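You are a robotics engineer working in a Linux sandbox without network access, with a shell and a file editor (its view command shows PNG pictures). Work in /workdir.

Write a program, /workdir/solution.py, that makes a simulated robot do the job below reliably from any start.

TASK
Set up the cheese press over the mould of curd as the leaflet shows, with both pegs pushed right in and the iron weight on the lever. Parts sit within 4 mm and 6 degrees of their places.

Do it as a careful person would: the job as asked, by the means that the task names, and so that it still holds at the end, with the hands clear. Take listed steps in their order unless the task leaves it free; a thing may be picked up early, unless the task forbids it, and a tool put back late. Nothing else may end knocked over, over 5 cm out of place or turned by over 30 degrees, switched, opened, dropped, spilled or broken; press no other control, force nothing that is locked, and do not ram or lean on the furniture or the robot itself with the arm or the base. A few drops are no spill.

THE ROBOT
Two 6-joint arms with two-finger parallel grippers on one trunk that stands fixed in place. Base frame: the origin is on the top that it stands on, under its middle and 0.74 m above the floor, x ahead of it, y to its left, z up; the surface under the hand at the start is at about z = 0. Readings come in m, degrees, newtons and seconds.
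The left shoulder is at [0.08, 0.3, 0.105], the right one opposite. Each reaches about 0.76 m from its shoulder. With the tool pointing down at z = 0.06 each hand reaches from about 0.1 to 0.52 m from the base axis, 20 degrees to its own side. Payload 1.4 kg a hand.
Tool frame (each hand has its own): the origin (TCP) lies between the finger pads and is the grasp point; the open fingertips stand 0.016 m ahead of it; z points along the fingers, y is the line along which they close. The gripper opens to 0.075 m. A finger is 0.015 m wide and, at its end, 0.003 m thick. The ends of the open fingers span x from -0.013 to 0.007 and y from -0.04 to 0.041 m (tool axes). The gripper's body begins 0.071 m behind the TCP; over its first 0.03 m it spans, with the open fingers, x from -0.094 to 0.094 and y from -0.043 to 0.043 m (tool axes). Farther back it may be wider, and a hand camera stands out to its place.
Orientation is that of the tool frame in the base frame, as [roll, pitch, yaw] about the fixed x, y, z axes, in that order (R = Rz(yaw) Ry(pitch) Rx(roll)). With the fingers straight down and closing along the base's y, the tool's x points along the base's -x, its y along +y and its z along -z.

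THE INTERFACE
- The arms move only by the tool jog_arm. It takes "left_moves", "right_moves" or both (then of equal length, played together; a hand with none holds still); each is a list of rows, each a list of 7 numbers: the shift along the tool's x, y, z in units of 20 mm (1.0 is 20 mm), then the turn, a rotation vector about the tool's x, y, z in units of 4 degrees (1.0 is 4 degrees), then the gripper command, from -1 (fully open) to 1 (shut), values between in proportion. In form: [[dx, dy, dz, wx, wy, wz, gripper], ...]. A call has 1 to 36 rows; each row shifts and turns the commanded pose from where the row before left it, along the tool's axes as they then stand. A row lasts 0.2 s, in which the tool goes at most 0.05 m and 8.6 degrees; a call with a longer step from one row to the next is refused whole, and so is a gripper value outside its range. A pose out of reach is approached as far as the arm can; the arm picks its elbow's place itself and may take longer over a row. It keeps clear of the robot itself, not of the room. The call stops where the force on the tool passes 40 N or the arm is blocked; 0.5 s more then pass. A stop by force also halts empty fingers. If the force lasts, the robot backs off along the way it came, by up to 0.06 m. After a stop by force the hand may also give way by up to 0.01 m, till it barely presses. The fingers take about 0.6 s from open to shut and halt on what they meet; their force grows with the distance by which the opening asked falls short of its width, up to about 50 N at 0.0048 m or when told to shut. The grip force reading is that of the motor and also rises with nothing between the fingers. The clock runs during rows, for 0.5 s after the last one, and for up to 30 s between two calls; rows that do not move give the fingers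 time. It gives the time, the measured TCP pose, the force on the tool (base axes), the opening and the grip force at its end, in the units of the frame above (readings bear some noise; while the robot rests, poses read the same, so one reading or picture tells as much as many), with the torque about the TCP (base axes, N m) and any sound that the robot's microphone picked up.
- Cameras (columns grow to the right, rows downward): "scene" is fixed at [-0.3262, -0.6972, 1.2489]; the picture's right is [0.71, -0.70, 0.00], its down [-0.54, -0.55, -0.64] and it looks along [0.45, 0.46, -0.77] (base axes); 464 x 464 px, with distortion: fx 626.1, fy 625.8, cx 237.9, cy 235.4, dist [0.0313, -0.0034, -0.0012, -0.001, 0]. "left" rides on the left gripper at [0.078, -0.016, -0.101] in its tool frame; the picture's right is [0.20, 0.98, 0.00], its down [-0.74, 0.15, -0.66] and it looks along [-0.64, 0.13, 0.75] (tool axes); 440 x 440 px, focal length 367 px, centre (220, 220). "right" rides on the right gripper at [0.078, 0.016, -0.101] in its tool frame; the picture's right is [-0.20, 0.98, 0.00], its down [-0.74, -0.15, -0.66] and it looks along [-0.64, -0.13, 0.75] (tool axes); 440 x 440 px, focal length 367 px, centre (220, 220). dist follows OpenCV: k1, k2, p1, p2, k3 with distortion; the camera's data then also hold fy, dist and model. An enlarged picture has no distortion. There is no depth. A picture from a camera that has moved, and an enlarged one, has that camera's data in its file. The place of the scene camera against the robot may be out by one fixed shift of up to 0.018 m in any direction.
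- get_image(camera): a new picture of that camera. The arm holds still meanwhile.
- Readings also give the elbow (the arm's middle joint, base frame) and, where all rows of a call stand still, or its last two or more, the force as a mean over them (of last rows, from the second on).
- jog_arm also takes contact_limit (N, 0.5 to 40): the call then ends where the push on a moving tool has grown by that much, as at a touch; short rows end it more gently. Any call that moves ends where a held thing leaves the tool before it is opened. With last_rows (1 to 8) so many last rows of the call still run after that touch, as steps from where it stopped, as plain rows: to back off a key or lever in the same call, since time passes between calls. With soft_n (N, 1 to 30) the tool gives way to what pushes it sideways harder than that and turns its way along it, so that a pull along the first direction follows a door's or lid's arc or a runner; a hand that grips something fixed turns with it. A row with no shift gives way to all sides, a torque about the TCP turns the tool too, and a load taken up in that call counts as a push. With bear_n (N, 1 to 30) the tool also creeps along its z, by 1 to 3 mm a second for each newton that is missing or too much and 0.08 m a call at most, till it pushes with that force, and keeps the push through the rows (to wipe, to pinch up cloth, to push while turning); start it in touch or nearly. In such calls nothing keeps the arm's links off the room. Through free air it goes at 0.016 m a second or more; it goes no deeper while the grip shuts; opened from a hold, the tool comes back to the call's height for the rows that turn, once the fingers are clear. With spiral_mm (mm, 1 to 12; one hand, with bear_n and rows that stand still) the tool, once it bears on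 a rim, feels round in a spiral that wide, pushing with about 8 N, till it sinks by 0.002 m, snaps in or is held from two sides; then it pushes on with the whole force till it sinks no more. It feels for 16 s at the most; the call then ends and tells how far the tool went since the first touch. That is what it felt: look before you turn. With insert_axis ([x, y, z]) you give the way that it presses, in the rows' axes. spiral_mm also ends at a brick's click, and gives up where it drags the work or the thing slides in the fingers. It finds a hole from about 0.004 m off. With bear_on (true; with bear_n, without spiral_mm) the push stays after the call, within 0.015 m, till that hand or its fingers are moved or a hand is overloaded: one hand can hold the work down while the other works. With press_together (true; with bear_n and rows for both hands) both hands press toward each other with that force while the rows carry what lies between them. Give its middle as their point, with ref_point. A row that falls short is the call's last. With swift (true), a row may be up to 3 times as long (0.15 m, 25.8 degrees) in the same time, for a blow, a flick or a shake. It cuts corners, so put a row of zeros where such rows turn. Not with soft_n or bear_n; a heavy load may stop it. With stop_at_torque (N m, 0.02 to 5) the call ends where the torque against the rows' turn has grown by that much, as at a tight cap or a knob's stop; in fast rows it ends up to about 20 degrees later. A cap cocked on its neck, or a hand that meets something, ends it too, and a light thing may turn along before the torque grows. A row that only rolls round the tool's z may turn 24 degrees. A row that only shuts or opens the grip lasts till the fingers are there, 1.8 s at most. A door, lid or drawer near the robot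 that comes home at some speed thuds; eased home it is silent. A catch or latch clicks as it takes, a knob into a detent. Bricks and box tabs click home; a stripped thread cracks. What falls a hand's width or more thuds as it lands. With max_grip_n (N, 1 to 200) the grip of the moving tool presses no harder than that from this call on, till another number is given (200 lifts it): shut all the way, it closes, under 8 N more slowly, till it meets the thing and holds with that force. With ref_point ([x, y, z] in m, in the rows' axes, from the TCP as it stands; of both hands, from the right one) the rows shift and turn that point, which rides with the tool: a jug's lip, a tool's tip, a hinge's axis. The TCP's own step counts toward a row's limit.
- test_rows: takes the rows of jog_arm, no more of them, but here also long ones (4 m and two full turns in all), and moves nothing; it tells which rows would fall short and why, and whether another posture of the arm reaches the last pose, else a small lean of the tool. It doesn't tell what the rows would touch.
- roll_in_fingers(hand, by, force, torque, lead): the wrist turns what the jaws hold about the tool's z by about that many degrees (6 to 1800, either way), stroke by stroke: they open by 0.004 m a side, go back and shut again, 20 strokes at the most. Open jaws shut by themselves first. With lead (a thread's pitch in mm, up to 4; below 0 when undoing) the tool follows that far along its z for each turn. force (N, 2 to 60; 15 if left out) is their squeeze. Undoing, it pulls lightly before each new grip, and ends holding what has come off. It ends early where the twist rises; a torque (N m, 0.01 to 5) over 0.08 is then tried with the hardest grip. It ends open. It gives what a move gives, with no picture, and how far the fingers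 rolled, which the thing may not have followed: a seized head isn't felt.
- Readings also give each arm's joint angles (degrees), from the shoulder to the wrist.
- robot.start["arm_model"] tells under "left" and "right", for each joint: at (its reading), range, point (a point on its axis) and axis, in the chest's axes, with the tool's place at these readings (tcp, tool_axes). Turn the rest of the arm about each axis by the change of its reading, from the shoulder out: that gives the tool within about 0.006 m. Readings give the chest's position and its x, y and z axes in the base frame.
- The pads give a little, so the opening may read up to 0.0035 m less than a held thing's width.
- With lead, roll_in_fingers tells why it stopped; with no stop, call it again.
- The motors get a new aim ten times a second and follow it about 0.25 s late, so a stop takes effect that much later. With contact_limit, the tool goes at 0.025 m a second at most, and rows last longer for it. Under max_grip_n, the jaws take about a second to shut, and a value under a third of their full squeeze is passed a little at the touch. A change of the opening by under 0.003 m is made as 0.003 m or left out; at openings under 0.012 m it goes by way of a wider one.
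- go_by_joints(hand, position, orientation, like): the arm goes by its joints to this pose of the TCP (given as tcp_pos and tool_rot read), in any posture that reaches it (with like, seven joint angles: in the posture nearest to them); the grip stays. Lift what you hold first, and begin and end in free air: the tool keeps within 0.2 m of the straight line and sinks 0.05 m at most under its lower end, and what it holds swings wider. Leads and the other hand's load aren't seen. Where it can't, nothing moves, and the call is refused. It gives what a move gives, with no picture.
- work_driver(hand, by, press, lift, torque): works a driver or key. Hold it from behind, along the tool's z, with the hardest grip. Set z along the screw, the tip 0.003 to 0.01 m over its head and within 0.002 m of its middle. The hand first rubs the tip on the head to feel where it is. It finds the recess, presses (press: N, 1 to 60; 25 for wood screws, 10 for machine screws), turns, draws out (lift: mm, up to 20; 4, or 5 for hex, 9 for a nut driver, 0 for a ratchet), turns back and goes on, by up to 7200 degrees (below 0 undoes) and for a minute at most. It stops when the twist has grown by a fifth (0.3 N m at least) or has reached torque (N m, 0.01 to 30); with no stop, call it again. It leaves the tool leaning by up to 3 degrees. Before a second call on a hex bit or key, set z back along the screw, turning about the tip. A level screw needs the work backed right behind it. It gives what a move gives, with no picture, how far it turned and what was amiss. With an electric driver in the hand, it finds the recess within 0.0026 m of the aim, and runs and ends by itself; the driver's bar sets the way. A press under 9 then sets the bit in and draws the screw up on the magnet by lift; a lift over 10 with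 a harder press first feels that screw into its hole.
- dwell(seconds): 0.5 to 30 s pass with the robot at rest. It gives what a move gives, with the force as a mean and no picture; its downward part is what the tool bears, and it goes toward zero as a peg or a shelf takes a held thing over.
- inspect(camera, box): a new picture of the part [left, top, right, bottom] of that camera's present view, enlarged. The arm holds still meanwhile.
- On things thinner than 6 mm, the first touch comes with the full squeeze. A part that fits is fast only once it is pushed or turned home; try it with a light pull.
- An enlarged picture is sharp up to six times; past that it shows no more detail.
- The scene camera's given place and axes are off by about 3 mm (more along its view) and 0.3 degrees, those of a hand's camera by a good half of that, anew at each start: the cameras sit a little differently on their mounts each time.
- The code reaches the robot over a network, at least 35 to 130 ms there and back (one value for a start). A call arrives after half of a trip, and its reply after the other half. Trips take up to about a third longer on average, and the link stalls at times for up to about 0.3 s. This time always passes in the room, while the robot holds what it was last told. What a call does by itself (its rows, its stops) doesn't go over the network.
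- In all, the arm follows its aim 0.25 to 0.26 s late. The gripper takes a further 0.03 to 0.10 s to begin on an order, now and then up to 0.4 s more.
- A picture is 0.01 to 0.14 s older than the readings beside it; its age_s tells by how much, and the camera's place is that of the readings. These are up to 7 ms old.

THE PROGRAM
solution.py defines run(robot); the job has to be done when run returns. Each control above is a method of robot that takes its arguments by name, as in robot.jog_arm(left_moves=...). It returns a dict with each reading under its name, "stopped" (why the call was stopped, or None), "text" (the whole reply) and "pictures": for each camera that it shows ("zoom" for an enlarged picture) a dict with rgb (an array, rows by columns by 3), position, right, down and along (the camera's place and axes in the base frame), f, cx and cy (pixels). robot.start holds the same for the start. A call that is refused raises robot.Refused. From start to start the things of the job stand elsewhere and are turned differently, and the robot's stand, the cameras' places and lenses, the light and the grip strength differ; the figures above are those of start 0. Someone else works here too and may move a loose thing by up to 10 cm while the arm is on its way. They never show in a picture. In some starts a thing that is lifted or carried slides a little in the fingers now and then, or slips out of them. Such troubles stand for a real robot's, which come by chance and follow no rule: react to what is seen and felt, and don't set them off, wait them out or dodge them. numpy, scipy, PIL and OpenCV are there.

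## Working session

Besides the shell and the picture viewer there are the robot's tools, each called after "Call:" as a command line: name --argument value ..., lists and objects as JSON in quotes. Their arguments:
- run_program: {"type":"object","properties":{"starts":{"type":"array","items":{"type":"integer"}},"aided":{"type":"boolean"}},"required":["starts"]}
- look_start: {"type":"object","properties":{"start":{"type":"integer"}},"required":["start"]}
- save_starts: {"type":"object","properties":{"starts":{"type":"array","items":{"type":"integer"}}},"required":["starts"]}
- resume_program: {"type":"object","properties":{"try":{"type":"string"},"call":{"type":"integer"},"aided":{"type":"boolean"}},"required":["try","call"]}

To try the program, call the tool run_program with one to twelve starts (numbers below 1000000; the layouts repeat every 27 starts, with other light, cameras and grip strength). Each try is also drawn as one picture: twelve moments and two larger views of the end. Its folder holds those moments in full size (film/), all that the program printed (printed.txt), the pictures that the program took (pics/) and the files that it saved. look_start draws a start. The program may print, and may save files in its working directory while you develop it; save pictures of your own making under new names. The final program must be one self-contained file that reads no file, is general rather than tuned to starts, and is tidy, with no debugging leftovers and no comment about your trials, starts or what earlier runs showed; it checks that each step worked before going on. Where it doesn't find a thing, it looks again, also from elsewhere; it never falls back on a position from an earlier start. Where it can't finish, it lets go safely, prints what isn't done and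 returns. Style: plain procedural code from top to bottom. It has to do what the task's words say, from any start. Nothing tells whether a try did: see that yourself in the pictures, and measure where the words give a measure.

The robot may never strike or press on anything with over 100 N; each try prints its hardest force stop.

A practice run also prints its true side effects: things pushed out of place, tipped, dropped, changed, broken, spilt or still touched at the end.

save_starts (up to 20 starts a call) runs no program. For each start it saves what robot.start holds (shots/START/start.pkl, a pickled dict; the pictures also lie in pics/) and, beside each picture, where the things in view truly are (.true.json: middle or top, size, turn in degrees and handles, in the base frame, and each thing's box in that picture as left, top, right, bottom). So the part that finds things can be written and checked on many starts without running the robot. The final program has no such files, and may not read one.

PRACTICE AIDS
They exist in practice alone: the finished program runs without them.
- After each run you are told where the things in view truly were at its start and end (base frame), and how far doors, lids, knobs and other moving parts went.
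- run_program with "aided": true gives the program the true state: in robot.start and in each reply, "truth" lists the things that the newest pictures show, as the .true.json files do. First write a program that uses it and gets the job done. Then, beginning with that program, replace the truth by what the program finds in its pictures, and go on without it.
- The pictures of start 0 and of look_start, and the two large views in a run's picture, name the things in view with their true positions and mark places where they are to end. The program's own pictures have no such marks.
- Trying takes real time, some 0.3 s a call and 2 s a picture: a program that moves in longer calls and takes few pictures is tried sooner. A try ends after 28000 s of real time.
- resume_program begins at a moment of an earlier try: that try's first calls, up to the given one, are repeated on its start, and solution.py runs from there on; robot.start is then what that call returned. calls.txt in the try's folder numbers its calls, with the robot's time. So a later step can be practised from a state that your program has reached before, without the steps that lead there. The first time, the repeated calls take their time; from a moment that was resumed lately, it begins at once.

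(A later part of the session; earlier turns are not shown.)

```bash
cd /workdir && cat src/p1_geometry.py src/p2_shapes.py
```

```text
import itertools

import cv2
import numpy as np
from scipy import ndimage
from scipy.spatial.transform import Rotation

MM = 0.001
DEG = np.pi / 180
UP = np.array([0.0, 0.0, 1.0])
HANDS = ("left", "right")
OTHER = {"left": "right", "right": "left"}


# ---------------------------------------------------------------- poses

def pose(turn=np.eye(3), place=(0, 0, 0)):
    T = np.eye(4)
    T[:3, :3], T[:3, 3] = turn, place
    return T


def shift(x=0.0, y=0.0, z=0.0):
    return pose(place=(x, y, z))


def spin(axis, angle):
    """Turns about axis 0, 1 or 2, for one angle or an array of them."""
    i, j = (axis + 1) % 3, (axis + 2) % 3
    T = np.zeros(np.shape(angle) + (4, 4))
    T[..., axis, axis] = T[..., 3, 3] = 1
    T[..., i, i] = T[..., j, j] = np.cos(angle)
    T[..., j, i] = np.sin(angle)
    T[..., i, j] = -T[..., j, i]
    return T


def inverse(T):
    back = np.array(T)
    back[..., :3, :3] = np.swapaxes(T[..., :3, :3], -1, -2)
    back[..., :3, 3:] = -back[..., :3, :3] @ T[..., :3, 3:]
    return back


def moved(T, by):
    """The pose or poses T, shifted along the room's axes."""
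    return T + np.insert(by, 3, 0, -1)[..., None] * [0, 0, 0, 1]


def apply(T, points):
    return np.asarray(points) @ T[:3, :3].T + T[:3, 3]


def unit(v):
    v = np.asarray(v, float)
    return v / np.maximum(np.linalg.norm(v, axis=-1, keepdims=True), 1e-12)


def axes(z, y, place=(0, 0, 0)):
    """The frame with this z axis and its y axis nearest to the given one."""
    z = unit(z)
    y = unit(y - z * np.dot(y, z))
    return pose(np.stack([np.cross(y, z), y, z], 1), place)


def from_twist(t):
    return pose(Rotation.from_rotvec(t[3:]).as_matrix(), t[:3])


def to_twist(T):
    return np.r_[T[:3, 3], Rotation.from_matrix(T[:3, :3]).as_rotvec()]


def adjoint(T):
    A = np.kron(np.eye(2), T[:3, :3])
    A[:3, 3:] = np.cross(T[:3, 3], T[:3, :3].T).T
    return A


def gap(A, B):
    """The distance and the angle between two poses."""
    t = to_twist(inverse(A) @ B)
    return np.linalg.norm(t[:3]), np.linalg.norm(t[3:])


def between(A, B, share):
    return A @ from_twist(share * to_twist(inverse(A) @ B))


# ---------------------------------------------------------------- the arms

SIDE = {"left": 1.0, "right": -1.0}
UPPER_ARM, FOREARM, WRIST = 0.264, 0.25225, 0.074
CRANK = 13.76 * DEG
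TOOL = np.array([0.044, 0.0, 0.1663])
LOW = np.array([-148, -88, 24, -88, 2, -118]) * DEG
HIGH = np.array([173, 118, 175, 88, 178, 118]) * DEG
OPEN = 0.075
STIFFNESS = np.array([80, 80, 80, 10, 10, 10])
FRICTION = np.array([0.17, 0.28, 0.4, 0.3, 0.4, 0.33]) * DEG


def shoulder(hand):
    return np.array([0.06, 0.3 * SIDE[hand], 0.105])


def links(hand, q):
    """The frames of the six links and of the tool, for one posture or many."""
    s = SIDE[hand]
    q = np.moveaxis(np.asarray(q), -1, 0)
    steps = (shift(*shoulder(hand)) @ spin(2, -s * q[0]),
             shift(x=0.02) @ spin(1, q[1]),
             shift(z=UPPER_ARM) @ spin(1, q[2]),
             shift(-FOREARM * np.sin(CRANK), 0, FOREARM * np.cos(CRANK)) @ spin(1, q[3]),
             shift(z=WRIST) @ spin(0, -s * (q[4] - np.pi / 2)),
             spin(2, -s * q[5]),
             shift(*TOOL))
    return list(itertools.accumulate(steps, np.matmul))


def tool_pose(hand, q):
    return links(hand, q)[-1]


def joints_for(hand, T):
    """Joint angles for one tool pose or many; NaN where it is out of reach."""
    s = SIDE[hand]
    x, y, z = np.moveaxis(T[..., :3, 3] - T[..., :3, :3] @ TOOL - shoulder(hand), -1, 0)
    bearing = np.arctan2(y, x)
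    L = spin(2, -bearing) @ T
    pitch = (np.arctan2(L[..., 0, 2], L[..., 2, 2]) + 1.0) % (2 * np.pi) - 1.0
    L = spin(1, -pitch) @ L
    swing = np.arctan2(-L[..., 1, 2], L[..., 2, 2])
    L = spin(0, -swing) @ L
    roll = np.arctan2(L[..., 1, 0], L[..., 0, 0])
    out = np.hypot(x, y) - 0.02 - WRIST * np.sin(pitch)
    up = z - WRIST * np.cos(pitch)
    c = (out ** 2 + up ** 2 - UPPER_ARM ** 2 - FOREARM ** 2) / (2 * UPPER_ARM * FOREARM)
    bend = np.arccos(np.where((abs(c) <= 1) & (np.hypot(x, y) > 0.05), c, np.nan))
    lean = np.arctan2(out, up) - np.arctan2(FOREARM * np.sin(bend), UPPER_ARM + FOREARM * c)
    elbow = bend + CRANK
    return np.stack([-s * bearing, lean, elbow, pitch - lean - elbow,
                     np.pi / 2 - s * swing, -s * roll], -1)


def joint_lines(hand, frames):
    """The directions of the six joints' axes and a point on each."""
    s = SIDE[hand]
    ways = [sign * F[..., :3, axis] for F, axis, sign in
            zip(frames, (2, 1, 1, 1, 0, 2), (-s, 1, 1, 1, -s, -s))]
    return np.stack(ways, -2), np.stack([F[..., :3, 3] for F in frames[:6]], -2)


def torques(hand, frames, point, force):
    """The joint torques of a force (room axes) at a point (tool axes)."""
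    ways, pivots = joint_lines(hand, frames)
    at = frames[-1][..., :3, :] @ np.r_[point, 1]
    return (np.cross(at[..., None, :] - pivots, force) * ways).sum(-1)


def joint_room(q):
    """How far the joints are from their nearest end."""
    return np.nan_to_num(np.minimum(q - LOW, HIGH - q).min(-1), nan=-1.0)


# ---------------------------------------------------------------- convex solids

def loft(rings, stuff=None, cuts=(), at=np.eye(4), smooth=False):
    """A convex solid through a stack of outlines, less the solids in cuts."""
    V = apply(at, np.array(rings, float) * MM)
    nxt = np.roll(V, -1, 1)
    sides = unit(np.cross(nxt[1:] - V[:-1], V[1:] - nxt[:-1]))
    caps = unit(np.cross(V[[0, -1]], nxt[[0, -1]]).sum(1)) * [[-1], [1]]
    normals = np.vstack([sides.reshape(-1, 3), caps])
    anchors = np.vstack([V[:-1].reshape(-1, 3), V[[0, -1], 0]])
    faces = np.concatenate([np.broadcast_to(caps[0], V[:1].shape), sides,
                            np.broadcast_to(caps[1], V[:1].shape)])
    around = np.stack([V, nxt, faces[:-1], faces[1:]], 2).reshape(-1, 4, 3)
    along = np.stack([V[:-1], V[1:], np.roll(sides, 1, 1), sides], 2).reshape(-1, 4, 3)
    own = np.reshape(rings, (-1, 3)) * MM
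    low, high = own.min(0), own.max(0)
    frame = at @ shift(*(low + high) / 2)
    return {"normals": normals, "offsets": (normals * anchors).sum(1), "stuff": stuff,
            "edges": np.vstack([around, along]), "cuts": cuts, "corners": V.reshape(-1, 3),
            "frame": frame, "middle": frame[:3, 3], "half": (high - low) / 2, "round": smooth}


def block(x, y, levels, *rest, **more):
    """A stack of rectangles (z, length, width) about (x, y); all in mm."""
    signs = ((-1, -1), (1, -1), (1, 1), (-1, 1))
    return loft([[(x + i * a / 2, y + j * b / 2, z) for i, j in signs] for z, a, b in levels],
                *rest, **more)


def box(x, y, z0, z1, length, width, *rest, **more):
    return block(x, y, [(z0, length, width), (z1, length, width)], *rest, **more)


def lathe(x, y, levels, *rest, **more):
    """A stack of circles (z, diameter) about (x, y); all in mm."""
    count = 40 if levels[0][1] > 40 else 16
    turn = np.arange(count) * 2 * np.pi / count
    scale = 1 / (1 + np.cos(np.pi / count))
    return loft([[(x + d * scale * np.cos(a), y + d * scale * np.sin(a), z) for a in turn]
                 for z, d in levels], *rest, smooth=True, **more)


def bore(x, z, length, diameter):
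    """A round hole along y."""
    return lathe(0, 0, [(-length / 2, diameter), (length / 2, diameter)],
                 at=shift(x * MM, 0, z * MM) @ spin(0, -np.pi / 2))


def crossing(solid, origin, rays):
    """Where rays from one origin enter and leave a convex solid."""
    slope = rays @ solid["normals"].T
    slope[abs(slope) < 1e-12] = 1e-12
    t = (solid["offsets"] - solid["normals"] @ origin) / slope
    return np.where(slope < 0, t, -np.inf).max(1), np.where(slope > 0, t, np.inf).min(1)


def first_hit(solid, origin, rays):
    enter, leave = crossing(solid, origin, rays)
    for cut in solid["cuts"]:
        a, b = crossing(cut, origin, rays)
        enter = np.where((a < enter + 1e-5) & (b > enter), b, enter)
    return np.where((enter < leave - 1e-5) & (leave > 0), np.maximum(enter, 0), np.inf)
# ---------------------------------------------------------------- the things, in mm

def post_solids(stuff, slot, drilled):
    low = [bore(0, 14.5, 23.7, 8.8)] if drilled else []
    high = [bore(0, 223.2, 29.8, 8.8)] if drilled else []
    tines = [block(0, y, [(slot, 23.7, 8.4), (234.2, 23.7, 8.4), (238, 19, 3.6)], stuff, high)
             for y in (-10.7, 10.7)]
    return [block(0, 0, [(0, 14.8, 18.7), (3.8, 19.8, 23.7), (29.7, 19.8, 23.7)], stuff, low),
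            box(0, 0, 29.7, 148.4, 29.3, 35.5, stuff),
            box(0, 0, 148.4, slot, 23.7, 29.8, stuff)] + tines


def peg_solids(stuff, length):
    return [lathe(0, 0, [(-23, 14.4), (-20, 17.8), (-3, 17.8), (0, 14.4)], stuff),
            lathe(0, 0, [(0, 8), (length - 8, 8), (length, 2)], "brass")]


def cup_solids(stuff, levels, floor, inside):
    return [lathe(0, 0, levels, stuff, [lathe(0, 0, [(floor, inside), (levels[-1][0], inside)])])]


def pairs(a, b):
    return list(itertools.product((-a, a), (-b, b)))


SHAPES = {
    "base": [box(0, 0, 16, 46, 340, 112, "wood",
                 [box(x, 0, 16, 46, 20, 24) for x in (-130, 20)] + [bore(-130, 31, 112, 8.8)])]
    + [box(x, 0, 0, 16, 24, 132, "wood") for x in (-158, 158)]
    + [lathe(x - 55, y, [(46, 7.8), (50, 7.8), (53, 4)], "brass") for x, y in pairs(40.4, 40.4)],
    "dish": cup_solids("steel", [(0, 100), (2, 104), (18, 104)], 4, 96.7),
    "mould": cup_solids("white", [(0, 83), (72, 83)], 48, 75.5),
    "follower": [lathe(0, 0, [(0, 67), (4, 73), (15, 73)], "pale"),
                 lathe(0, 0, [(15, 29.4), (38, 29.4)], "pale")],
    "drilled post": post_solids("dark", 205.3, True),
    "plain post": post_solids("wood", 199, False),
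    "long peg": peg_solids("red", 81),
    "rail": [box(0, 0, 0, 15.7, 204, 48, "wood",
                 [box(x, 0, 0, 15.7, 25, 31) for x in (-75, 75)] + [box(0, 0, 0, 15.7, 19, 19)])],
    "ram": [block(0, 0, [(0, 14, 14), (3.5, 18, 18), (82.5, 18, 18), (86, 14, 14)], "pale")],
    "lever": [box(0, 0, 11.3, 33, 313.6, 12, "wood", [bore(-132.2, 22.5, 12, 8.8)]),
              box(-150.8, 0, -0.5, 11.3, 12, 12, "wood"),
              lathe(139, 0, [(33, 36), (36, 36)], "brass"),
              lathe(139, 0, [(36, 7.9), (59, 7.9), (63, 2)], "brass")],
    "short peg": peg_solids("blue", 39),
    "weight": cup_solids("iron", [(0, 50), (33, 50)], 0, 13),
    "rack": [box(0, 0, 0, 34.3, 190, 50, "pale",
                 [box(70, 0, 4, 34.3, 20, 20)] + [box(x, 0, 4, 34.3, 22, 26) for x in (0, -70)])],
    "peg block": [box(0, 0, 0, 44.3, 99.6, 89.6, "pale")],
    "cradle": [box(0, 0, 0, 3, 240, 36, "pale")]
    + [box(x, y, 3, 26.2, 20, 11, "pale") for x, y in pairs(110, 12.6)],
    "leaflet": [block(0, 0, [(0, 420, 193), (265, 420, 2)], "paper")],
}


def cup_outline(floor, height, diameter):
    wall = [box(diameter / 2 - 2, 0, 0, height, 4, diameter / 5, at=spin(2, a))
            for a in np.arange(16) * np.pi / 8]
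    return [lathe(0, 0, [(0, diameter), (floor, diameter)])] + wall


OUTLINES = dict(SHAPES, dish=cup_outline(4, 18, 104), mould=cup_outline(48, 72, 83),
                leaflet=[box(0, 0, 53 * k, 53 * k + 53, 420, 193 - 38 * k) for k in range(5)])
CORNERS = {name: np.vstack([s["corners"] for s in solids]) for name, solids in SHAPES.items()}
MIDDLE = {name: (c.min(0) + c.max(0)) / 2 for name, c in CORNERS.items()}
```

```bash
cd /workdir && cat src/p3_paths.py src/p4_fitting.py
```

```text
# ---------------------------------------------------------------- keeping clear

def row_of_balls(a, b, count):
    return np.linspace(a, b, count) * MM


FINGER_BALLS = np.array([(0, 1.5, 12, 4), (2, 3, 2, 5), (-9, 3, 1, 5), (1, 4, -10, 6),
                         (-12, 4, -11, 7), (-23, 4, -13, 6), (-1, 6, -24, 8), (-18, 6, -25, 9),
                         (-36, 6, -27, 8), (-4, 10, -42, 12), (-28, 10, -42, 12),
                         (-52, 10, -44, 12), (-4, 11, -60, 13), (-30, 11, -60, 13),
                         (-58, 11, -58, 13), (-82, 11, -58, 14)]) * MM
LINK_BALLS = {1: row_of_balls((0, 0, 40, 45), (0, 0, 264, 50), 6),
              2: row_of_balls((-55, 0, 10, 45), (-60, 0, 245, 42), 7),
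              3: np.array([(-40, 0, 35, 42), (-62, 0, 74, 40), (0, 0, 45, 38)]) * MM}
TRUNK_BALLS = np.vstack([row_of_balls((0, 0, 30, 60), (-150, 0, 520, 40), 9),
                         row_of_balls((-150, 0, 580, 40), (-100, 0, 800, 80), 4)])
WALL = 0.73
LEVERS = np.array([0.5, 0.5, 0.4, 0.3, 0.25, 0.15])


def hand_balls(hand, opening):
    """Balls (x, y, z, radius) that fill the gripper, in the tool's frame; fingers first."""
    finger = FINGER_BALLS + [0, opening / 2, 0, 0]
    body = [(x, y, -70, 15) for x in (-80, -56, -32, -8) for y in (-30, 0, 30)]
    camera = [(85, -17 * SIDE[hand], -109, 20), (-84, 0, -92, 16)]
    return np.vstack([np.stack([finger, finger * [1, -1, 1, 1]], 1).reshape(-1, 4),
                      np.array(body + camera) * MM,
                      row_of_balls((-44, 0, -95, 32), (-44, 0, -170, 34), 4),
                      row_of_balls((0, -6 * SIDE[hand], -112, 10),
                                   (60, -14 * SIDE[hand], -112, 10), 4)])


# The nearer to the fingertips, the less room a ball of the hand needs at a grasp.
NIMBLE = np.repeat([4.0, 2.0, 1.0], [6, 12, 36])


def part_balls(name):
    balls = []
    for solid in SHAPES[name]:
        half = solid["half"]
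        radius = np.clip(half.min(), 0.004, 0.018 if solid["round"] else 0.012)
        grid = np.array(list(itertools.product(*[
            np.linspace(-h, h, int(np.ceil(h / radius / 0.9)) + 1)
            for h in np.maximum(half - radius, 0)])))
        if solid["round"] and half[0] > radius:
            reach = np.maximum(np.hypot(grid[:, 0], grid[:, 1]), half[0] - radius)
            grid[:, :2] *= ((half[0] - radius) / reach)[:, None]
        balls.append(np.c_[grid + solid["middle"], np.full(len(grid), radius)])
    return np.vstack(balls)


def placed(frames, balls):
    centres = balls[..., :3] @ np.swapaxes(frames[..., :3, :3], -1, -2) + frames[..., None, :3, 3]
    return np.concatenate([centres, np.broadcast_to(balls[..., 3:], centres[..., :1].shape)], -1)


def arm_balls(frames):
    return np.concatenate([placed(frames[k], LINK_BALLS[k]) for k in LINK_BALLS], -2)


def stand_balls(hand):
    y = 300 * SIDE[hand]
    return row_of_balls((60, y, 20, 52), (70, y, 105, 52), 3)


def obstacles(things):
    """Boxes and upright cylinders round the solids of the (name, pose) pairs."""
    solids = [(solid, T) for name, T in things for solid in OUTLINES[name]]
    frames = [inverse(T @ solid["frame"])[:3] for solid, T in solids]
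    return frames, [solid["half"] for solid, _ in solids], [solid["round"] for solid, _ in solids]


def room_to_things(balls, boxes, nimble=1.0):
    """The least distance from each set of balls to the obstacles, up to 0.1 m."""
    least = np.full(len(balls), 0.1)
    low = (balls[..., :3] - balls[..., 3:]).min(1)
    high = (balls[..., :3] + balls[..., 3:]).max(1)
    for frame, half, is_round in zip(*boxes):
        middle, extent = -frame[:, :3].T @ frame[:, 3], abs(frame[:, :3].T) @ half
        apart = np.maximum(low - middle - extent, middle - extent - high).max(1)
        near = apart < np.minimum(least, 0.06)
        if near.any():
            p = abs(balls[near, :, :3] @ frame[:, :3].T + frame[:, 3])
            if is_round:
                p[..., 0], p[..., 1] = np.hypot(p[..., 0], p[..., 1]), 0
            p = np.maximum(p - half, 0)
            distance = np.sqrt(np.einsum("ijk,ijk->ij", p, p)) - balls[near, :, 3]
            least[near] = np.minimum(least[near], (distance * nimble).min(1))
    return least


def room_between(a, b):
    """The least distance between two sets of balls."""
    square = ((a[..., :3] ** 2).sum(-1)[..., None] + (b[..., :3] ** 2).sum(-1)[..., None, :]
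              - 2 * a[..., :3] @ np.swapaxes(b[..., :3], -1, -2))
    return (np.sqrt(abs(square)) - a[..., 3:] - b[..., None, :, 3]).min((-1, -2))


def body_balls(w, hand, q):
    """The balls of an arm, its hand and what it holds."""
    T, frames = arm_pose(w, hand, q)
    return np.concatenate([arm_balls(frames), placed(T, laden_balls(w, hand))], -2)


def laden_balls(w, hand):
    balls, name = hand_balls(hand, w["opening"][hand]), w["held"][hand]
    if name and w["frames"][name][0] == hand:
        return np.vstack([balls, placed(w["frames"][name][1], part_balls(name))])
    return balls


def space_for(w, hand, *but, alone=False):
    """What a hand has to keep clear of; alone leaves out the other arm."""
    other = OTHER[hand]
    robot = [TRUNK_BALLS, stand_balls(other)]
    if not alone:
        robot.append(body_balls(w, other, w["q"][other]))
    return {"w": w, "hand": hand, "balls": laden_balls(w, hand), "robot": np.vstack(robot),
            "boxes": obstacles(things(w, w["held"][hand], *but)), "nimble": 1.0}


def room(space, q):
    """The free distance round the arm, its hand and its load, for many postures."""
    w, hand = space["w"], space["hand"]
    T, frames = arm_pose(w, hand, np.nan_to_num(q))
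    arm, tool = arm_balls(frames), placed(T @ w["frames"][hand][1], space["balls"])
    robot = np.minimum.reduce([room_between(tool, space["robot"]) - 0.005,
                               room_between(arm[:, 2:], space["robot"]) - 0.005,
                               room_between(tool, stand_balls(hand)),
                               room_between(tool, arm[:, :9])])
    floor = ((tool[..., 2] - tool[..., 3]) * space["nimble"]).min(1)
    wall = WALL - (tool[..., 0] + tool[..., 3]).max(1)
    arm_floor = (arm[:, 2:, 2] - arm[:, 2:, 3]).min(1)
    return np.minimum.reduce([room_to_things(tool, space["boxes"], space["nimble"]), robot, floor,
                              wall, arm_floor, room_to_things(arm, space["boxes"]) - 0.005])


def fine_steps(a, b, step):
    count = int(np.linalg.norm((b - a) * LEVERS) / step) + 2
    return np.linspace(a, b, count)


def find_path(space, start, goal, wanted, upright=None):
    """A list of postures from start to goal that keeps clear, or None."""
    hand, rng = space["hand"], space["w"]["rng"]
    ends = np.array([start, goal])
    at_ends = room(space, ends)

    def passable(a, b):
        q = fine_steps(a, b, 0.018)
        away = np.linalg.norm((q[:, None] - ends) * LEVERS, axis=2)
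        need = np.minimum(wanted, (at_ends - 0.002 + 0.2 * away).min(1))
        T = tool_pose(hand, q)
        good = abs(np.nan_to_num(joints_for(hand, T), nan=9) - q).max(1) < 0.01
        if upright is not None:
            good &= (T[:, :3, :3] @ upright)[:, 2] > np.cos(20 * DEG)
        return good.all() and (room(space, q) >= need).all()

    def sample(attempt):
        if attempt % 4 == 3 and upright is None:
            return rng.uniform(LOW, HIGH) * [0.7, 0.8, 1, 1, 1, 1]
        tree = trees[rng.integers(2)]
        q = tree[rng.integers(len(tree))][0]
        toward = ends[rng.integers(2)] - q
        q = q + rng.uniform() ** 2 * toward + rng.normal(0, 0.25 * rng.uniform(), 6)
        T = moved(tool_pose(hand, q), rng.uniform(0, 0.15) * UP)
        if upright is not None:
            T[:3, :3] = Rotation.from_rotvec(np.cross(T[:3, :3] @ upright, UP)).as_matrix() @ T[:3, :3]
        higher = joints_for(hand, T)
        return q if np.isnan(higher).any() else higher

    path = [start, goal] if passable(start, goal) else None
    trees = [[(start, None)], [(goal, None)]]
    for attempt in range(0 if path else 400):
        q = np.clip(sample(attempt), LOW + 0.06, HIGH - 0.06)
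        if room(space, q[None])[0] < wanted / 2:
            continue
        joined = []
        for tree in trees:
            nodes = np.array([node for node, _ in tree])
            for k in np.argsort(np.linalg.norm((nodes - q) * LEVERS, axis=1))[:2]:
                if passable(nodes[k], q):
                    tree.append((q, tree[k]))
                    joined.append(tree[-1])
                    break
        if len(joined) == 2:
            halves = [[], []]
            for half, node in zip(halves, joined):
                while node:
                    half.append(node[0])
                    node = node[1]
            path = halves[0][::-1] + halves[1][1:]
            break
    for _ in range(12 if path and len(path) > 2 else 0):
        i, j = sorted(rng.choice(len(path), 2, replace=False))
        if j > i + 1 and passable(path[i], path[j]):
            path = path[:i + 1] + path[j:]
    return path
# ---------------------------------------------------------------- fitting shapes to pictures

WARMTH = {"wood": 2, "dark": 2, "pale": 2, "brass": 3, "red": 2, "blue": -2}
LIGHTNESS = {"white": 1, "paper": 1, "iron": -1, "table": 0}


def all_edges(solids):
    """Rows of (start, end, normal, normal), and which of them belong to holes."""
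    cuts = {id(cut): cut for solid in solids for cut in solid["cuts"]}
    edges = [solid["edges"] for solid in solids] + [cut["edges"] for cut in cuts.values()]
    hollow = np.repeat(np.arange(len(edges)) >= len(solids), [len(e) for e in edges])
    return np.vstack(edges), hollow


def make_view(picture):
    rgb = picture["rgb"].astype(np.float32)
    log = np.log(cv2.GaussianBlur(rgb, (0, 0), 0.8) + 12)
    return {"rgb": cv2.GaussianBlur(rgb, (0, 0), 0.6), "f": picture["f"], "size": len(rgb),
            "centre": np.array([picture["cx"], picture["cy"]]) - 0.5, "maps": {},
            "tones": np.dstack([log.mean(2), log[..., 0] - log[..., 2], log[..., 0] - log[..., 1]])}


def pixels(view, points):
    return points[..., :2] / np.maximum(points[..., 2:], 1e-3) * view["f"] + view["centre"]


def rays_through(view, uv):
    return np.c_[(uv - view["centre"]) / view["f"], np.ones(len(uv))]


def in_frame(view, uv, border=3):
    return ((uv > border) & (uv < view["size"] - 1 - border)).all(-1)


def cast(scenery, rays):
    """Depth, stuff and name of what each ray from the camera meets first."""
    depth = np.full(len(rays), 9.0)
    stuff = np.full(len(rays), "", object)
    owner = np.full(len(rays), "", object)
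    ways = unit(rays)
    for name, solids, T in scenery:
        back = inverse(T)
        for solid in solids:
            middle = apply(T, solid["middle"])
            aside = middle @ middle - np.maximum(ways @ middle, 0) ** 2
            near = np.flatnonzero(aside < solid["half"] @ solid["half"])
            if len(near):
                t = first_hit(solid, back[:3, 3], rays[near] @ T[:3, :3])
                hit = t < depth[near]
                depth[near[hit]], stuff[near[hit]], owner[near[hit]] = t[hit], solid["stuff"], name
    return depth, stuff, owner


def edge_marks(view, name, T, others, count, anywhere=False):
    """Points on the edges of a part that the camera can see, with the contrast due there."""
    edges, hollow = EDGES[name]
    sight = inverse(T)[:3, 3] - edges[:, :2].mean(1)
    facing = np.einsum("ijk,ik->ij", edges[:, 2:], sight) > 0
    sharp = (edges[:, 2] * edges[:, 3]).sum(1) < 0.9
    use = np.where(hollow, sharp, (facing[:, 0] != facing[:, 1]) | (sharp & facing[:, 0]))
    ends = apply(T, edges[:, :2])
    use &= ends[..., 2].max(1) > 0.03
    length = use * view["f"] / np.maximum(ends[..., 2].mean(1), 0.05) * np.linalg.norm(
        np.cross(ends[:, 1] - ends[:, 0], unit(ends.mean(1))), axis=1)
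    total = np.r_[0, np.cumsum(length)]
    stations = np.arange(0.7, total[-1], 1.5)
    index = np.searchsorted(total, stations) - 1
    share = (stations - total[index]) / length[index]
    X = ends[index, 0] + share[:, None] * (ends[index, 1] - ends[index, 0])
    keep = np.flatnonzero((X[:, 2] > 0.03) & (anywhere | in_frame(view, pixels(view, X))))
    stride = len(keep) // (2 * count) + 1
    keep = keep[::stride]
    index, share, X = index[keep], share[keep], X[keep]
    uv = pixels(view, X)
    tangent = unit(pixels(view, X + 1e-4 * unit(ends[index, 1] - ends[index, 0])) - uv)
    normal = tangent[:, ::-1] * [1, -1]
    rays = rays_through(view, np.vstack([uv - normal, uv, uv + normal]))
    depth, stuff, owner = (a.reshape(3, -1) for a in cast(others + [(name, SHAPES[name], T)], rays))
    bend = abs(X[:, 2] / depth[0] + X[:, 2] / depth[2] - 2) * view["f"]
    mine = owner[::2] == name
    seen = (depth[1] > X[:, 2] - 0.001) & mine.any(0) & (bend > 0.05)
    seen &= (mine | (depth[::2] > X[:, 2] - 0.004)).all(0)
    warm = np.array([WARMTH.get(b, 0) - WARMTH.get(a, 0) for a, b in stuff[::2].T])
    light = np.array([LIGHTNESS.get(b, np.nan) - LIGHTNESS.get(a, np.nan) for a, b in stuff[::2].T])
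    kind = np.where(abs(warm) > 1, 1, np.where(abs(light) > 0, 2, 0))
    flip = np.where(kind == 1, warm < 0, (kind == 2) & (light < 0))
    marks = {"X": X, "normal": np.where(flip[:, None], -normal, normal), "kind": kind,
             "index": index, "share": share,  # DEV
             "outline": mine[0] != mine[1], "length": np.full(len(X), 1.5 * stride),
             "outward": np.where(flip, -1, 1) * (mine[0] * 1 - mine[1])}
    return {key: value[seen] for key, value in marks.items()}


def edge_maps(view, blur):
    """Edge directions as complex pictures: any edge, toward warm, toward light."""
    if 0 not in view["maps"]:
        tones = view["tones"]
        g = (cv2.Sobel(tones, -1, 1, 0) + 1j * cv2.Sobel(tones, -1, 0, 1)) / 8
        power = abs(g[..., 0]) ** 2 + 0.5 * abs(g[..., 1]) ** 2
        maps = [(g[..., 0] ** 2 + 0.5 * g[..., 1] ** 2) / (power + 0.035 ** 2),
                g[..., 1] / np.hypot(abs(g[..., 1]), 0.07),
                g[..., 0] / np.hypot(abs(g[..., 0]), 0.07)]
        view["maps"][0] = np.array(maps, np.complex64)
    if blur not in view["maps"]:
        maps = view["maps"][0].view(np.float32).reshape(3, view["size"], -1, 2)
        maps = np.array([cv2.GaussianBlur(m, (0, 0), blur) for m in maps]).view(np.complex64)[..., 0]
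        maps *= np.hypot(1, 0.7 * blur)
        maps[:, [0, -1]] = maps[:, :, [0, -1]] = 0
        view["maps"][blur] = maps
    return view["maps"][blur]


def edge_support(view, marks, uv, blur):
    """How well the picture's edges agree with marks that fall at uv (sets, marks, 2)."""
    way = marks["normal"] @ [1, -1j]
    way = np.where(marks["kind"] == 0, way ** 2 * np.where(marks["outline"], 1, 0.6), way)
    u, v = np.moveaxis(np.clip(uv + 0.5, 0, view["size"] - 1).astype(int), -1, 0)
    return np.minimum((edge_maps(view, blur)[marks["kind"], v, u] * way).real, 1).mean(-1)


def pixel_motion(view, T, X):
    """How the pixels of points X move with a small twist of the part at T."""
    local = apply(inverse(T), X)
    motion = np.concatenate([np.broadcast_to(np.eye(3), (len(X), 3, 3)),
                             np.cross(np.eye(3), local[:, None])], 1) @ T[:3, :3].T
    slope = X[:, None, :2] / X[:, None, 2:]
    return (motion[..., :2] - slope * motion[..., 2:]) * view["f"] / X[:, None, 2:]


def coarse_twists(view, marks, T, root, rng):
    """The likeliest twists (in units of root's columns) that lay the marks on edges."""
    motion = np.einsum("nik,ij->jnk", pixel_motion(view, T, marks["X"]), root).reshape(6, -1)
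    basis, reach, _ = np.linalg.svd(motion, full_matrices=False)
    reach = reach / np.sqrt(len(marks["X"]))
    uv = pixels(view, marks["X"])
    blurs = [b for b in (12, 8, 5, 3, 2, 1.2) if b < max(reach[0] / 2.5, 1.3)][-5:]
    z = rng.normal(size=(2500 if len(blurs) > 1 else 500, 6)) * np.where(reach > blurs[0] / 2, 1.3, 0)
    z[0] = 0
    for step, blur in enumerate(np.repeat(blurs, 2)):
        moved = uv + (z @ basis.T @ motion).reshape(len(z), -1, 2)
        score = edge_support(view, marks, moved, blur) - 0.006 * (z ** 2).sum(1)
        order = np.argsort(-score)[:40]
        best = z[order]
        jitter = np.minimum(0.6, (0.8 if step % 2 else 1.2) * blur / np.maximum(reach, 1e-6))
        z = np.vstack([best, best[(rng.random(600) ** 2 * 40).astype(int)]
                       + rng.normal(size=(600, 6)) * jitter * rng.random((600, 1))])
    apart = np.linalg.norm((best - best[0]) * reach, axis=1) > 3
    return np.vstack([best[:1], best[apart][:1]]) @ basis.T


def edge_offsets(view, marks, span):
    """The offsets and strengths of the picture's edges across each mark."""
    steps = np.arange(-span - 2, span + 2.1, 0.5)
    normal = marks["normal"][:, None, None]
    uv = (pixels(view, marks["X"])[:, None, None] + steps[:, None, None] * normal
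          + np.array([-1.3, 0, 1.3])[:, None] * normal[..., ::-1] * [1, -1]).astype(np.float32)
    rgb, tones = (cv2.remap(view[key], uv.reshape(len(uv), -1, 2), None, cv2.INTER_CUBIC,
                            borderMode=cv2.BORDER_REPLICATE).reshape(len(uv), -1, 3, 3).mean(2)
                  for key in ("rgb", "tones"))
    slope = np.linalg.norm(rgb[:, 2:] - rgb[:, :-2], axis=2)
    before, here, after = slope[:, 2:-4], slope[:, 3:-3], slope[:, 4:-2]
    peak = (here >= before) & (here > after)
    offset = steps[4:-4] + 0.25 * (after - before) / np.maximum(2 * here - before - after, 1e-6)
    step = tones[:, 7:-1] - tones[:, 1:-7]
    plain = np.hypot(step[..., 0], 0.7 * step[..., 1])
    kind = marks["kind"][:, None]
    size = np.where(kind == 1, np.maximum(step[..., 1] + 0.25 * abs(step[..., 0]), 0),
                    np.where(kind == 2, np.maximum(step[..., 0], 0), plain))
    strength = size ** 2 / (size ** 2 + np.where(kind == 0, 0.09, 0.16) ** 2)
    return np.where(peak, offset, 0), strength * peak


def settle(view, name, prior, root, z, others):
    """Refines a twist from the prior pose till the part's edges lie on the picture's."""
    for span, widths in ((5, (2.5, 1.8, 1.3)), (3, (1.2, 0.9, 0.8))):
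        T = prior @ from_twist(root @ z[:6])
        marks = edge_marks(view, name, T, others, 260)
        if len(marks["X"]) < 12:
            return None
        offset, strength = edge_offsets(view, marks, span)
        rows = np.einsum("nik,nk->ni", pixel_motion(view, T, marks["X"]), marks["normal"])
        swell = marks["outward"] * np.hypot(0.3, 0.0002 * view["f"] / marks["X"][:, 2])
        A, start = np.c_[rows @ root, swell], np.r_[z[:6], 0]
        z = start
        noise = np.hypot(0.35, 0.00015 * view["f"] / marks["X"][:, 2])
        noise *= np.sqrt(max(len(A) / 25, 1))
        for width in np.repeat(widths, 2):
            miss = offset - (A @ (z - start))[:, None]
            match = strength / (1 + (miss / width) ** 2) ** 2
            found = offset[np.arange(len(A)), match.argmax(1)]
            match = match.max(1)
            weight = match * np.where(marks["outline"], 1, 0.7) / noise ** 2
            z = np.linalg.solve(A.T * weight @ A + np.eye(7), A.T * weight @ (found + A @ start))
    worth = np.where(marks["outline"], 1, 0.4)
    return {"pose": prior @ from_twist(root @ z[:6]), "surprise": np.linalg.norm(z),
            "middle": apply(inverse(T), marks["X"].mean(0)), "swell": swell * np.sqrt(weight),
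            "quality": match @ worth / worth.sum(), "length": marks["length"].sum(),
            "count": match.sum(),  # DEV
            "marks": marks, "found": found, "weight": weight, "about": T, "match": match,  # DEV
            "rows": rows * np.sqrt(weight)[:, None],
            "values": (found + A @ start) * np.sqrt(weight)}


def fit_part(view, name, prior, spread, others, rng):
    """Fits a part near its prior pose in the camera's frame; None if too little shows."""
    values, vectors = np.linalg.eigh(spread)
    root = vectors * np.sqrt(np.maximum(values, 1e-14))
    marks = edge_marks(view, name, prior, others, 110)
    if len(marks["X"]) < 12:
        return None
    fits = [settle(view, name, prior, root, z, others)
            for z in coarse_twists(view, marks, prior, root, rng)]
    return max((f for f in fits if f), key=lambda f: f["quality"] - 0.004 * f["surprise"] ** 2,
               default=None)


def finger_solids(opening):
    levels = [(-61, -96, 24), (-47, -96, 24), (-38, -62, 19), (-15, -33, 9), (17, -6, 4)]
    solids = []
    for side in (1, -1):
        rings = [[(x, -0.5 * side, z), (8, -0.5 * side, z), (8, y * side, z), (x, y * side, z)][::side]
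                 for z, x, y in levels]
        solids += [loft(rings[k:k + 2], "robot", at=shift(y=side * opening / 2)) for k in range(4)]
    return solids


HAND_SOLIDS = [box(-43, 0, -84, -56, 106, 126, "robot"), box(-44, 0, -200, -84, 64, 64, "robot")]
LINK_SOLIDS = {0: [box(10, 0, -105, 45, 100, 90, "robot")], 1: [box(0, 0, 0, 305, 85, 95, "robot")],
               2: [box(-55, 0, -35, 285, 85, 85, "robot")], 3: [box(-30, 0, -30, 112, 140, 85, "robot")]}
STALK = [box(45, 0, -128, -94, 120, 60, "robot")]
TRUNK = [box(0, 0, 0, 110, 110, 110, "robot"),
         box(0, 0, 60, 590, 60, 60, "robot", at=spin(1, -0.29)),
         box(-120, 0, 540, 800, 170, 150, "robot")]
TABLE = [box(330, 0, -30, -0.3, 900, 2000, "table")]
EDGES = {name: all_edges(solids) for name, solids in SHAPES.items()}
```

```bash
cd /workdir && cat src/p5_belief.py src/p6_motion.py
```

```text
# ---------------------------------------------------------------- what is known, and how well
#
# One Kalman filter holds the errors of both arms and the poses of the cameras and things.
# Each pose hangs on a parent: the room, an arm, a hand or another thing.

def doubt(shifts, turns):
    """The covariance of a pose from its spreads in mm and degrees."""
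    return np.diag(np.r_[np.ones(3) * shifts * MM, np.ones(3) * turns * DEG] ** 2)


ARM_DOUBT = np.diag(np.r_[np.repeat([2.0, 0.5, 0.2], 6) ** 2 * DEG ** 2,
                          np.diag(doubt(4, 0.35)), np.diag(doubt(1.5, 0.1))])
PLAY = doubt(0.8, 0.15)
PARK = np.array([-20, -35, 95, 45, 90, 0]) * DEG
CAMERAS = {"scene": "scene", "left": "left camera", "right": "right camera"}


def camera_pose(picture):
    turn = np.stack([picture[key] for key in ("right", "down", "along")], 1)
    return pose(Rotation.from_matrix(turn).as_matrix(), picture["position"])


def read_pose(reply, hand):
    turn = Rotation.from_euler("xyz", reply[hand + "_tool_rot"], degrees=True)
    return pose(turn.as_matrix(), reply[hand + "_tcp_pos"])


def read_joints(reply, hand):
    rounded = np.delete(reply[hand + "_joint angles"], 2) * DEG
    exact = joints_for(hand, read_pose(reply, hand))
    return exact if abs(exact - rounded).max() < DEG else rounded


def new_world(robot):
    start = robot.start
    sizes = {hand + " arm": len(ARM_DOUBT) for hand in HANDS}
    sizes.update({name: 6 for name in (*HANDS, *CAMERAS.values(), *SHAPES)})
    ends = np.cumsum(list(sizes.values()))
    w = {"robot": robot, "rng": np.random.default_rng(0), "frames": {}, "resting": {},
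         "block": {name: slice(end - n, end) for (name, n), end in zip(sizes.items(), ends)},
         "cov": np.zeros((ends[-1], ends[-1])), "lens": start["pictures"], "done": []}
    for key, value in (("errors", np.zeros(len(ARM_DOUBT))), ("load", (0.0, np.zeros(3))),
                       ("held", None), ("opening", OPEN), ("width", OPEN), ("bias", np.zeros(6))):
        w[key] = dict.fromkeys(HANDS, value)
    w["q"] = {hand: read_joints(start, hand) for hand in HANDS}
    w["aim"] = dict(w["q"])
    set_frame(w, "scene", "room", camera_pose(start["pictures"]["scene"]), doubt(9, 0.3))
    for hand in HANDS:
        block = w["block"][hand + " arm"]
        w["cov"][block, block] = ARM_DOUBT
        set_frame(w, hand, hand + " arm", np.eye(4), PLAY)
        mount = inverse(read_pose(start, hand)) @ camera_pose(start["pictures"][hand])
        set_frame(w, CAMERAS[hand], hand, mount, doubt(1.6, 0.2))
    return w


def set_frame(w, name, parent, T, spread, slope=None):
    """Hangs a pose on a parent; slope tells how it depends on what was known before."""
    block, cov = w["block"][name], w["cov"]
    slope = np.zeros((6, len(cov))) if slope is None else slope
    cross = slope @ cov
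    cross[:, block] = cross @ slope.T + spread
    cov[block], cov[:, block] = cross, cross.T
    w["frames"][name] = (parent, T)


def loosen(w, name, spread):
    block = w["block"][name]
    w["cov"][block, block] += spread


def load_torques(w, hand, frames):
    newtons, point = w["load"][hand]
    return torques(hand, frames, point, -newtons * UP)


def bending(w, hand, q):
    """What the errors of the joints' readings grow with: nothing, the angle, the burden."""
    frames = links(hand, q)
    burden = torques(hand, frames, (-0.04, 0, -0.13), -12 * UP) + load_torques(w, hand, frames)
    return np.stack([np.ones_like(burden), q - PARK, burden], -2)


def arm_pose(w, hand, q):
    """Where the tool truly is when the joints read q, and the frames of the links."""
    errors, foot = w["errors"][hand], shift(*shoulder(hand))
    frames = links(hand, q + (bending(w, hand, q) * errors[:18].reshape(3, 6)).sum(-2))
    stand = foot @ from_twist(errors[18:24]) @ inverse(foot)
    return stand @ frames[-1] @ from_twist(errors[24:]), frames


def true_pose(w, hand, q):
    return arm_pose(w, hand, q)[0] @ w["frames"][hand][1]


def reading_for(w, hand, T, rounds=2):
    """What the joints have to read for the tool to be truly at T."""
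    q = joints_for(hand, T)
    for _ in range(rounds):
        q = joints_for(hand, T @ inverse(true_pose(w, hand, q)) @ tool_pose(hand, q))
    return q


def locate(w, name):
    """A pose in the room, and how it changes with the filter's state."""
    if name in w["frames"]:
        parent, T = w["frames"][name]
        P, slope = locate(w, parent)
        slope = adjoint(inverse(T)) @ slope
        slope[:, w["block"][name]] += np.eye(6)
        return P @ T, slope
    slope = np.zeros((6, len(w["cov"])))
    if name == "room":
        return np.eye(4), slope
    hand = name.split()[0]
    T, frames = arm_pose(w, hand, w["q"][hand])
    ways, pivots = joint_lines(hand, frames)
    joints = np.c_[np.cross(ways, T[:3, 3] - pivots) @ T[:3, :3], ways @ T[:3, :3]].T
    slope[:, w["block"][name]] = np.hstack(
        [joints * row for row in bending(w, hand, w["q"][hand])]
        + [adjoint(inverse(T) @ shift(*shoulder(hand))), np.eye(6)])
    return T, slope


def where(w, name):
    return locate(w, name)[0]


def relative(w, parent, name):
    """A pose in another's frame, its slope and its covariance."""
    (A, a), (B, b) = locate(w, parent), locate(w, name)
    T = inverse(A) @ B
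    slope = b - adjoint(inverse(T)) @ a
    return T, slope, slope @ w["cov"] @ slope.T


def rehang(w, name, parent, spread, turned=np.eye(4)):
    """Gives a thing a new parent, and new axes if it is turned into itself."""
    T, slope, _ = relative(w, parent, name)
    set_frame(w, name, parent, T @ turned, spread, adjoint(inverse(turned)) @ slope)


def correct(w, slope, values, noise):
    """Takes in a measurement."""
    cross = w["cov"] @ slope.T
    gain = np.linalg.solve(slope @ cross + noise, cross.T).T
    w["cov"] -= gain @ cross.T
    w["cov"] = (w["cov"] + w["cov"].T) / 2
    change = gain @ values
    for hand in HANDS:
        w["errors"][hand] = w["errors"][hand] + change[w["block"][hand + " arm"]]
    for name, (parent, T) in w["frames"].items():
        w["frames"][name] = (parent, T @ from_twist(change[w["block"][name]]))


def take_in(w, reply):
    """Notes the readings of a reply; an arm's play changes as it moves."""
    w["reply"] = reply
    for hand in HANDS:
        q = read_joints(reply, hand)
        keep = np.exp(-np.linalg.norm((q - w["q"][hand]) * LEVERS) / 0.08)
        parent, T = w["frames"][hand]
        slope = np.zeros((6, len(w["cov"])))
        slope[:, w["block"][hand]] = keep * np.eye(6)
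        set_frame(w, hand, parent, from_twist(keep * to_twist(T)), (1 - keep ** 2) * PLAY, slope)
        w["q"][hand], w["width"][hand] = q, reply[hand + "_grip_width"]
    return reply


def things(w, *but):
    return [(name, where(w, name)) for name in SHAPES if name in w["frames"] and name not in but]


# ---------------------------------------------------------------- looking

def scenery(w, viewer, *but):
    """All that can hide something from a camera, in the room's frame."""
    items = [("trunk", TRUNK, np.eye(4)), ("table", TABLE, np.eye(4))]
    for hand in HANDS:
        solids = HAND_SOLIDS + finger_solids(w["width"][hand])
        if hand != viewer:
            frames = arm_pose(w, hand, w["q"][hand])[1]
            items += [(hand, LINK_SOLIDS[k], frames[k]) for k in LINK_SOLIDS]
            solids = solids + STALK
        items.append((hand, solids, where(w, hand)))
    return items + [(name, SHAPES[name], T) for name, T in things(w, *but)]


def seen_from(T, items):
    return [(name, solids, inverse(T) @ at) for name, solids, at in items]


def window(w, camera, name, points):
    """The square of a camera's view that holds these points of a thing, or None."""
    lens = w["lens"][camera]
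    size = len(lens["rgb"])
    view = {"f": lens["f"], "centre": np.array([lens["cx"], lens["cy"]]), "size": size}
    T, _, spread = relative(w, CAMERAS[camera], name)
    X = apply(T, points)
    X = X[X[:, 2] > 0.04]
    if not len(X):
        return None
    uv = pixels(view, X)
    motion = pixel_motion(view, T, X.mean(0, keepdims=True))[0]
    blur = np.sqrt(np.linalg.eigvalsh(motion.T @ spread @ motion)[-1])
    low, high = np.maximum(uv.min(0) - 3 * blur, 0), np.minimum(uv.max(0) + 3 * blur, size)
    if (high - low).min() < 6:
        return None
    side = int(np.clip(max(1.15 * (high - low).max(), 16 * blur), size / 6 + 1, size))
    left, top = np.clip((low + high - side) / 2, 0, size - side).astype(int).tolist()
    return [left, top, left + side, top + side]


def snap(w, camera, square=None):
    size = len(w["lens"][camera]["rgb"])
    reply = take_in(w, w["robot"].inspect(camera=camera, box=square or [0, 0, size, size]))
    return dict(make_view(reply["pictures"]["zoom"]), camera=camera)


def fit_in(w, view, name):
    camera = CAMERAS[view["camera"]]
    T, _, spread = relative(w, camera, name)
    others = seen_from(where(w, camera), scenery(w, view["camera"], name))
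    return fit_part(view, name, T, 1.5 * spread + doubt(0.3, 0.1), others, w["rng"])


def believe(w, view, name, fit):
    """Takes in a fit, with room for the flaws of the shape and the lens."""
    T, slope, _ = relative(w, CAMERAS[view["camera"]], name)
    sight = fit["middle"] - inverse(T)[:3, 3]
    flaws = doubt(0.15, 0.06)
    flaws[:3, :3] += np.outer(sight, sight) * 0.002 ** 2
    about = adjoint(shift(*fit["middle"]))
    basis, rows = np.linalg.qr(np.c_[fit["rows"], fit["swell"]])
    rows, swell = rows[:, :6], rows[:, 6]
    noise = np.eye(7) + np.outer(swell, swell) + rows @ about @ flaws @ about.T @ rows.T
    correct(w, rows @ slope, basis.T @ fit["values"], noise)


def measure(w, view, name):
    """True if the picture shows the thing about where it should be, None if it cannot."""
    fit = fit_in(w, view, name)
    dev_fit(w, view, name, fit)  # DEV
    if fit is None or fit["length"] < 60:
        return None
    if fit["quality"] < GOOD_FIT.get(name, 0.45) or fit["surprise"] > 5:
        return False
    believe(w, view, name, fit)
    return True


GOOD_FIT = {"dish": 0.38, "mould": 0.4}


def look(w, camera, names, point=None, reach=0.04):
    """Pictures the last named thing, or the part of it round a point, and measures all."""
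    points = CORNERS[names[-1]]
    if point is not None:
        points = point + reach * np.vstack([np.eye(3), -np.eye(3)])
    square = window(w, camera, names[-1], points)
    if square is None:
        return None
    view = snap(w, camera, square)
    return [measure(w, view, name) for name in names if name in w["frames"]][-1]
# ---------------------------------------------------------------- moving
#
# The joints are springs with friction: the aim sent to them differs from the posture
# wanted by the sag under the load and by the friction's band.

def aim_for(w, hand, q):
    return q - load_torques(w, hand, links(hand, q)) / STIFFNESS + w["bias"][hand]


def rows_for(w, hand, aims, split=True):
    """The rows of jog_arm that lead through these aims."""
    grip = 1.0 if w["held"][hand] else float(1 - 2 * w["opening"][hand] / OPEN)
    rows, last = [], w["aim"][hand]
    for aim in np.clip(aims, LOW - DEG, HIGH + DEG):
        far, turn = gap(tool_pose(hand, last), tool_pose(hand, aim))
        count = int(max(far / 0.042, turn / (7.5 * DEG)) * split) + 1
        T = tool_pose(hand, np.linspace(last, aim, count + 1))
        for step in inverse(T[:-1]) @ T[1:]:
            rows.append((to_twist(step) / np.repeat([0.02, 4 * DEG], 3)).tolist() + [grip])
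        last = aim
    return rows, last


def send(w, hand, aims):
    """Plays the aims, one a row; False if the robot stopped on the way."""
    rows, last = rows_for(w, hand, aims)
    for k in range(0, len(rows), 36):
        reply = take_in(w, w["robot"].jog_arm(**{hand + "_moves": rows[k:k + 36]}))
        if reply["stopped"]:
            note(w, "STOPPED", reply["stopped"])  # DEV
            lose_aim(w, hand)
            return False
    w["aim"][hand] = last
    return True


def lose_aim(w, hand):
    """After a stop the robot aims at where it is."""
    w["bias"][hand] = np.zeros(6)
    w["aim"][hand] = aim_for(w, hand, w["q"][hand])


def eased(length, speed):
    t = np.linspace(0, 1, int(length / speed / 0.2) + 3)[1:]
    return t * t * (3 - 2 * t)


def travel(w, hand, goal, upright=None):
    """Takes the arm through free air to a posture; False if there is no way."""
    for wanted in (0.035, 0.022, 0.022, 0.012):
        path = find_path(space_for(w, hand), w["q"][hand], goal, wanted, upright)
        note(w, "path", hand, wanted, path and len(path))  # DEV
        if path is None:
            continue
        speed = (0.14 if w["held"][hand] else 0.22) * (1 if wanted > 0.03 else 0.6)
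        q = np.vstack([a + eased(np.linalg.norm((b - a) * LEVERS), speed)[:, None] * (b - a)
                       for a, b in zip(path, path[1:])])
        aims = aim_for(w, hand, q)
        trial = rows_for(w, hand, aims[::-(len(aims) // 36 + 1)][::-1], split=False)[0]
        if would_fall_short(w, hand, trial):
            continue
        if not send(w, hand, aims + FRICTION * np.tanh((goal - path[-2]) / DEG)):
            return False
        miss = goal - w["q"][hand]
        note(w, "arrived", hand, miss / DEG)  # DEV
        if np.linalg.norm(miss * LEVERS) < 0.03:
            w["bias"][hand] = w["bias"][hand] + 0.5 * miss
            return True
        lose_aim(w, hand)
    return False


def would_fall_short(w, hand, rows):
    try:
        reply = w["robot"].test_rows(**{hand + "_moves": rows})
    except w["robot"].Refused:
        return False
    if hand + " hand would fall short" in reply:  # DEV
        note(w, "SHORT", reply["text"])  # DEV
    return hand + " hand would fall short" in reply


def glide(w, hand, T, speed=0.04):
    """Moves the tool straight to T; the friction is met as each joint sets off."""
    start = where(w, hand)
    far, turn = gap(start, T)
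    shares = eased(max(far, 0.2 * turn), speed)
    q = reading_for(w, hand, np.array([between(start, T, s) for s in shares]))
    if np.isnan(q).any() or abs(np.diff(q, axis=0, prepend=w["q"][hand][None])).max() > 0.3:
        note(w, "GLIDE out of reach")  # DEV
        return False
    lag = w["aim"][hand] - aim_for(w, hand, w["q"][hand])
    low, high = np.minimum(lag, -FRICTION), np.maximum(lag, FRICTION)
    aims = []
    for posture, step in zip(q, np.diff(q, axis=0, prepend=w["q"][hand][None])):
        lag = np.clip(lag + 3 * step, low, high)
        aims.append(aim_for(w, hand, posture) + lag)
    return send(w, hand, aims)


def nudge(w, hand, T, enough=0.0008, tries=3):
    """Adds what is missing to the aim till the tool is at T."""
    for _ in range(tries):
        far, turn = gap(where(w, hand), T)
        miss = reading_for(w, hand, T) - w["q"][hand]
        if max(far, 0.12 * turn) < enough or not abs(miss).max() < 0.2:
            break
        send(w, hand, [w["aim"][hand] + miss])


def relax(w, hand):
    """Takes all push off the arm where it stands."""
    send(w, hand, np.linspace(w["aim"][hand], aim_for(w, hand, w["q"][hand]), 4)[1:])


def work_fingers(w, hand, rows=4):
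    return send(w, hand, [w["aim"][hand]] * rows)


def park(w, hand):
    return abs(w["q"][hand] - PARK).max() < 0.05 or travel(w, hand, PARK)
```

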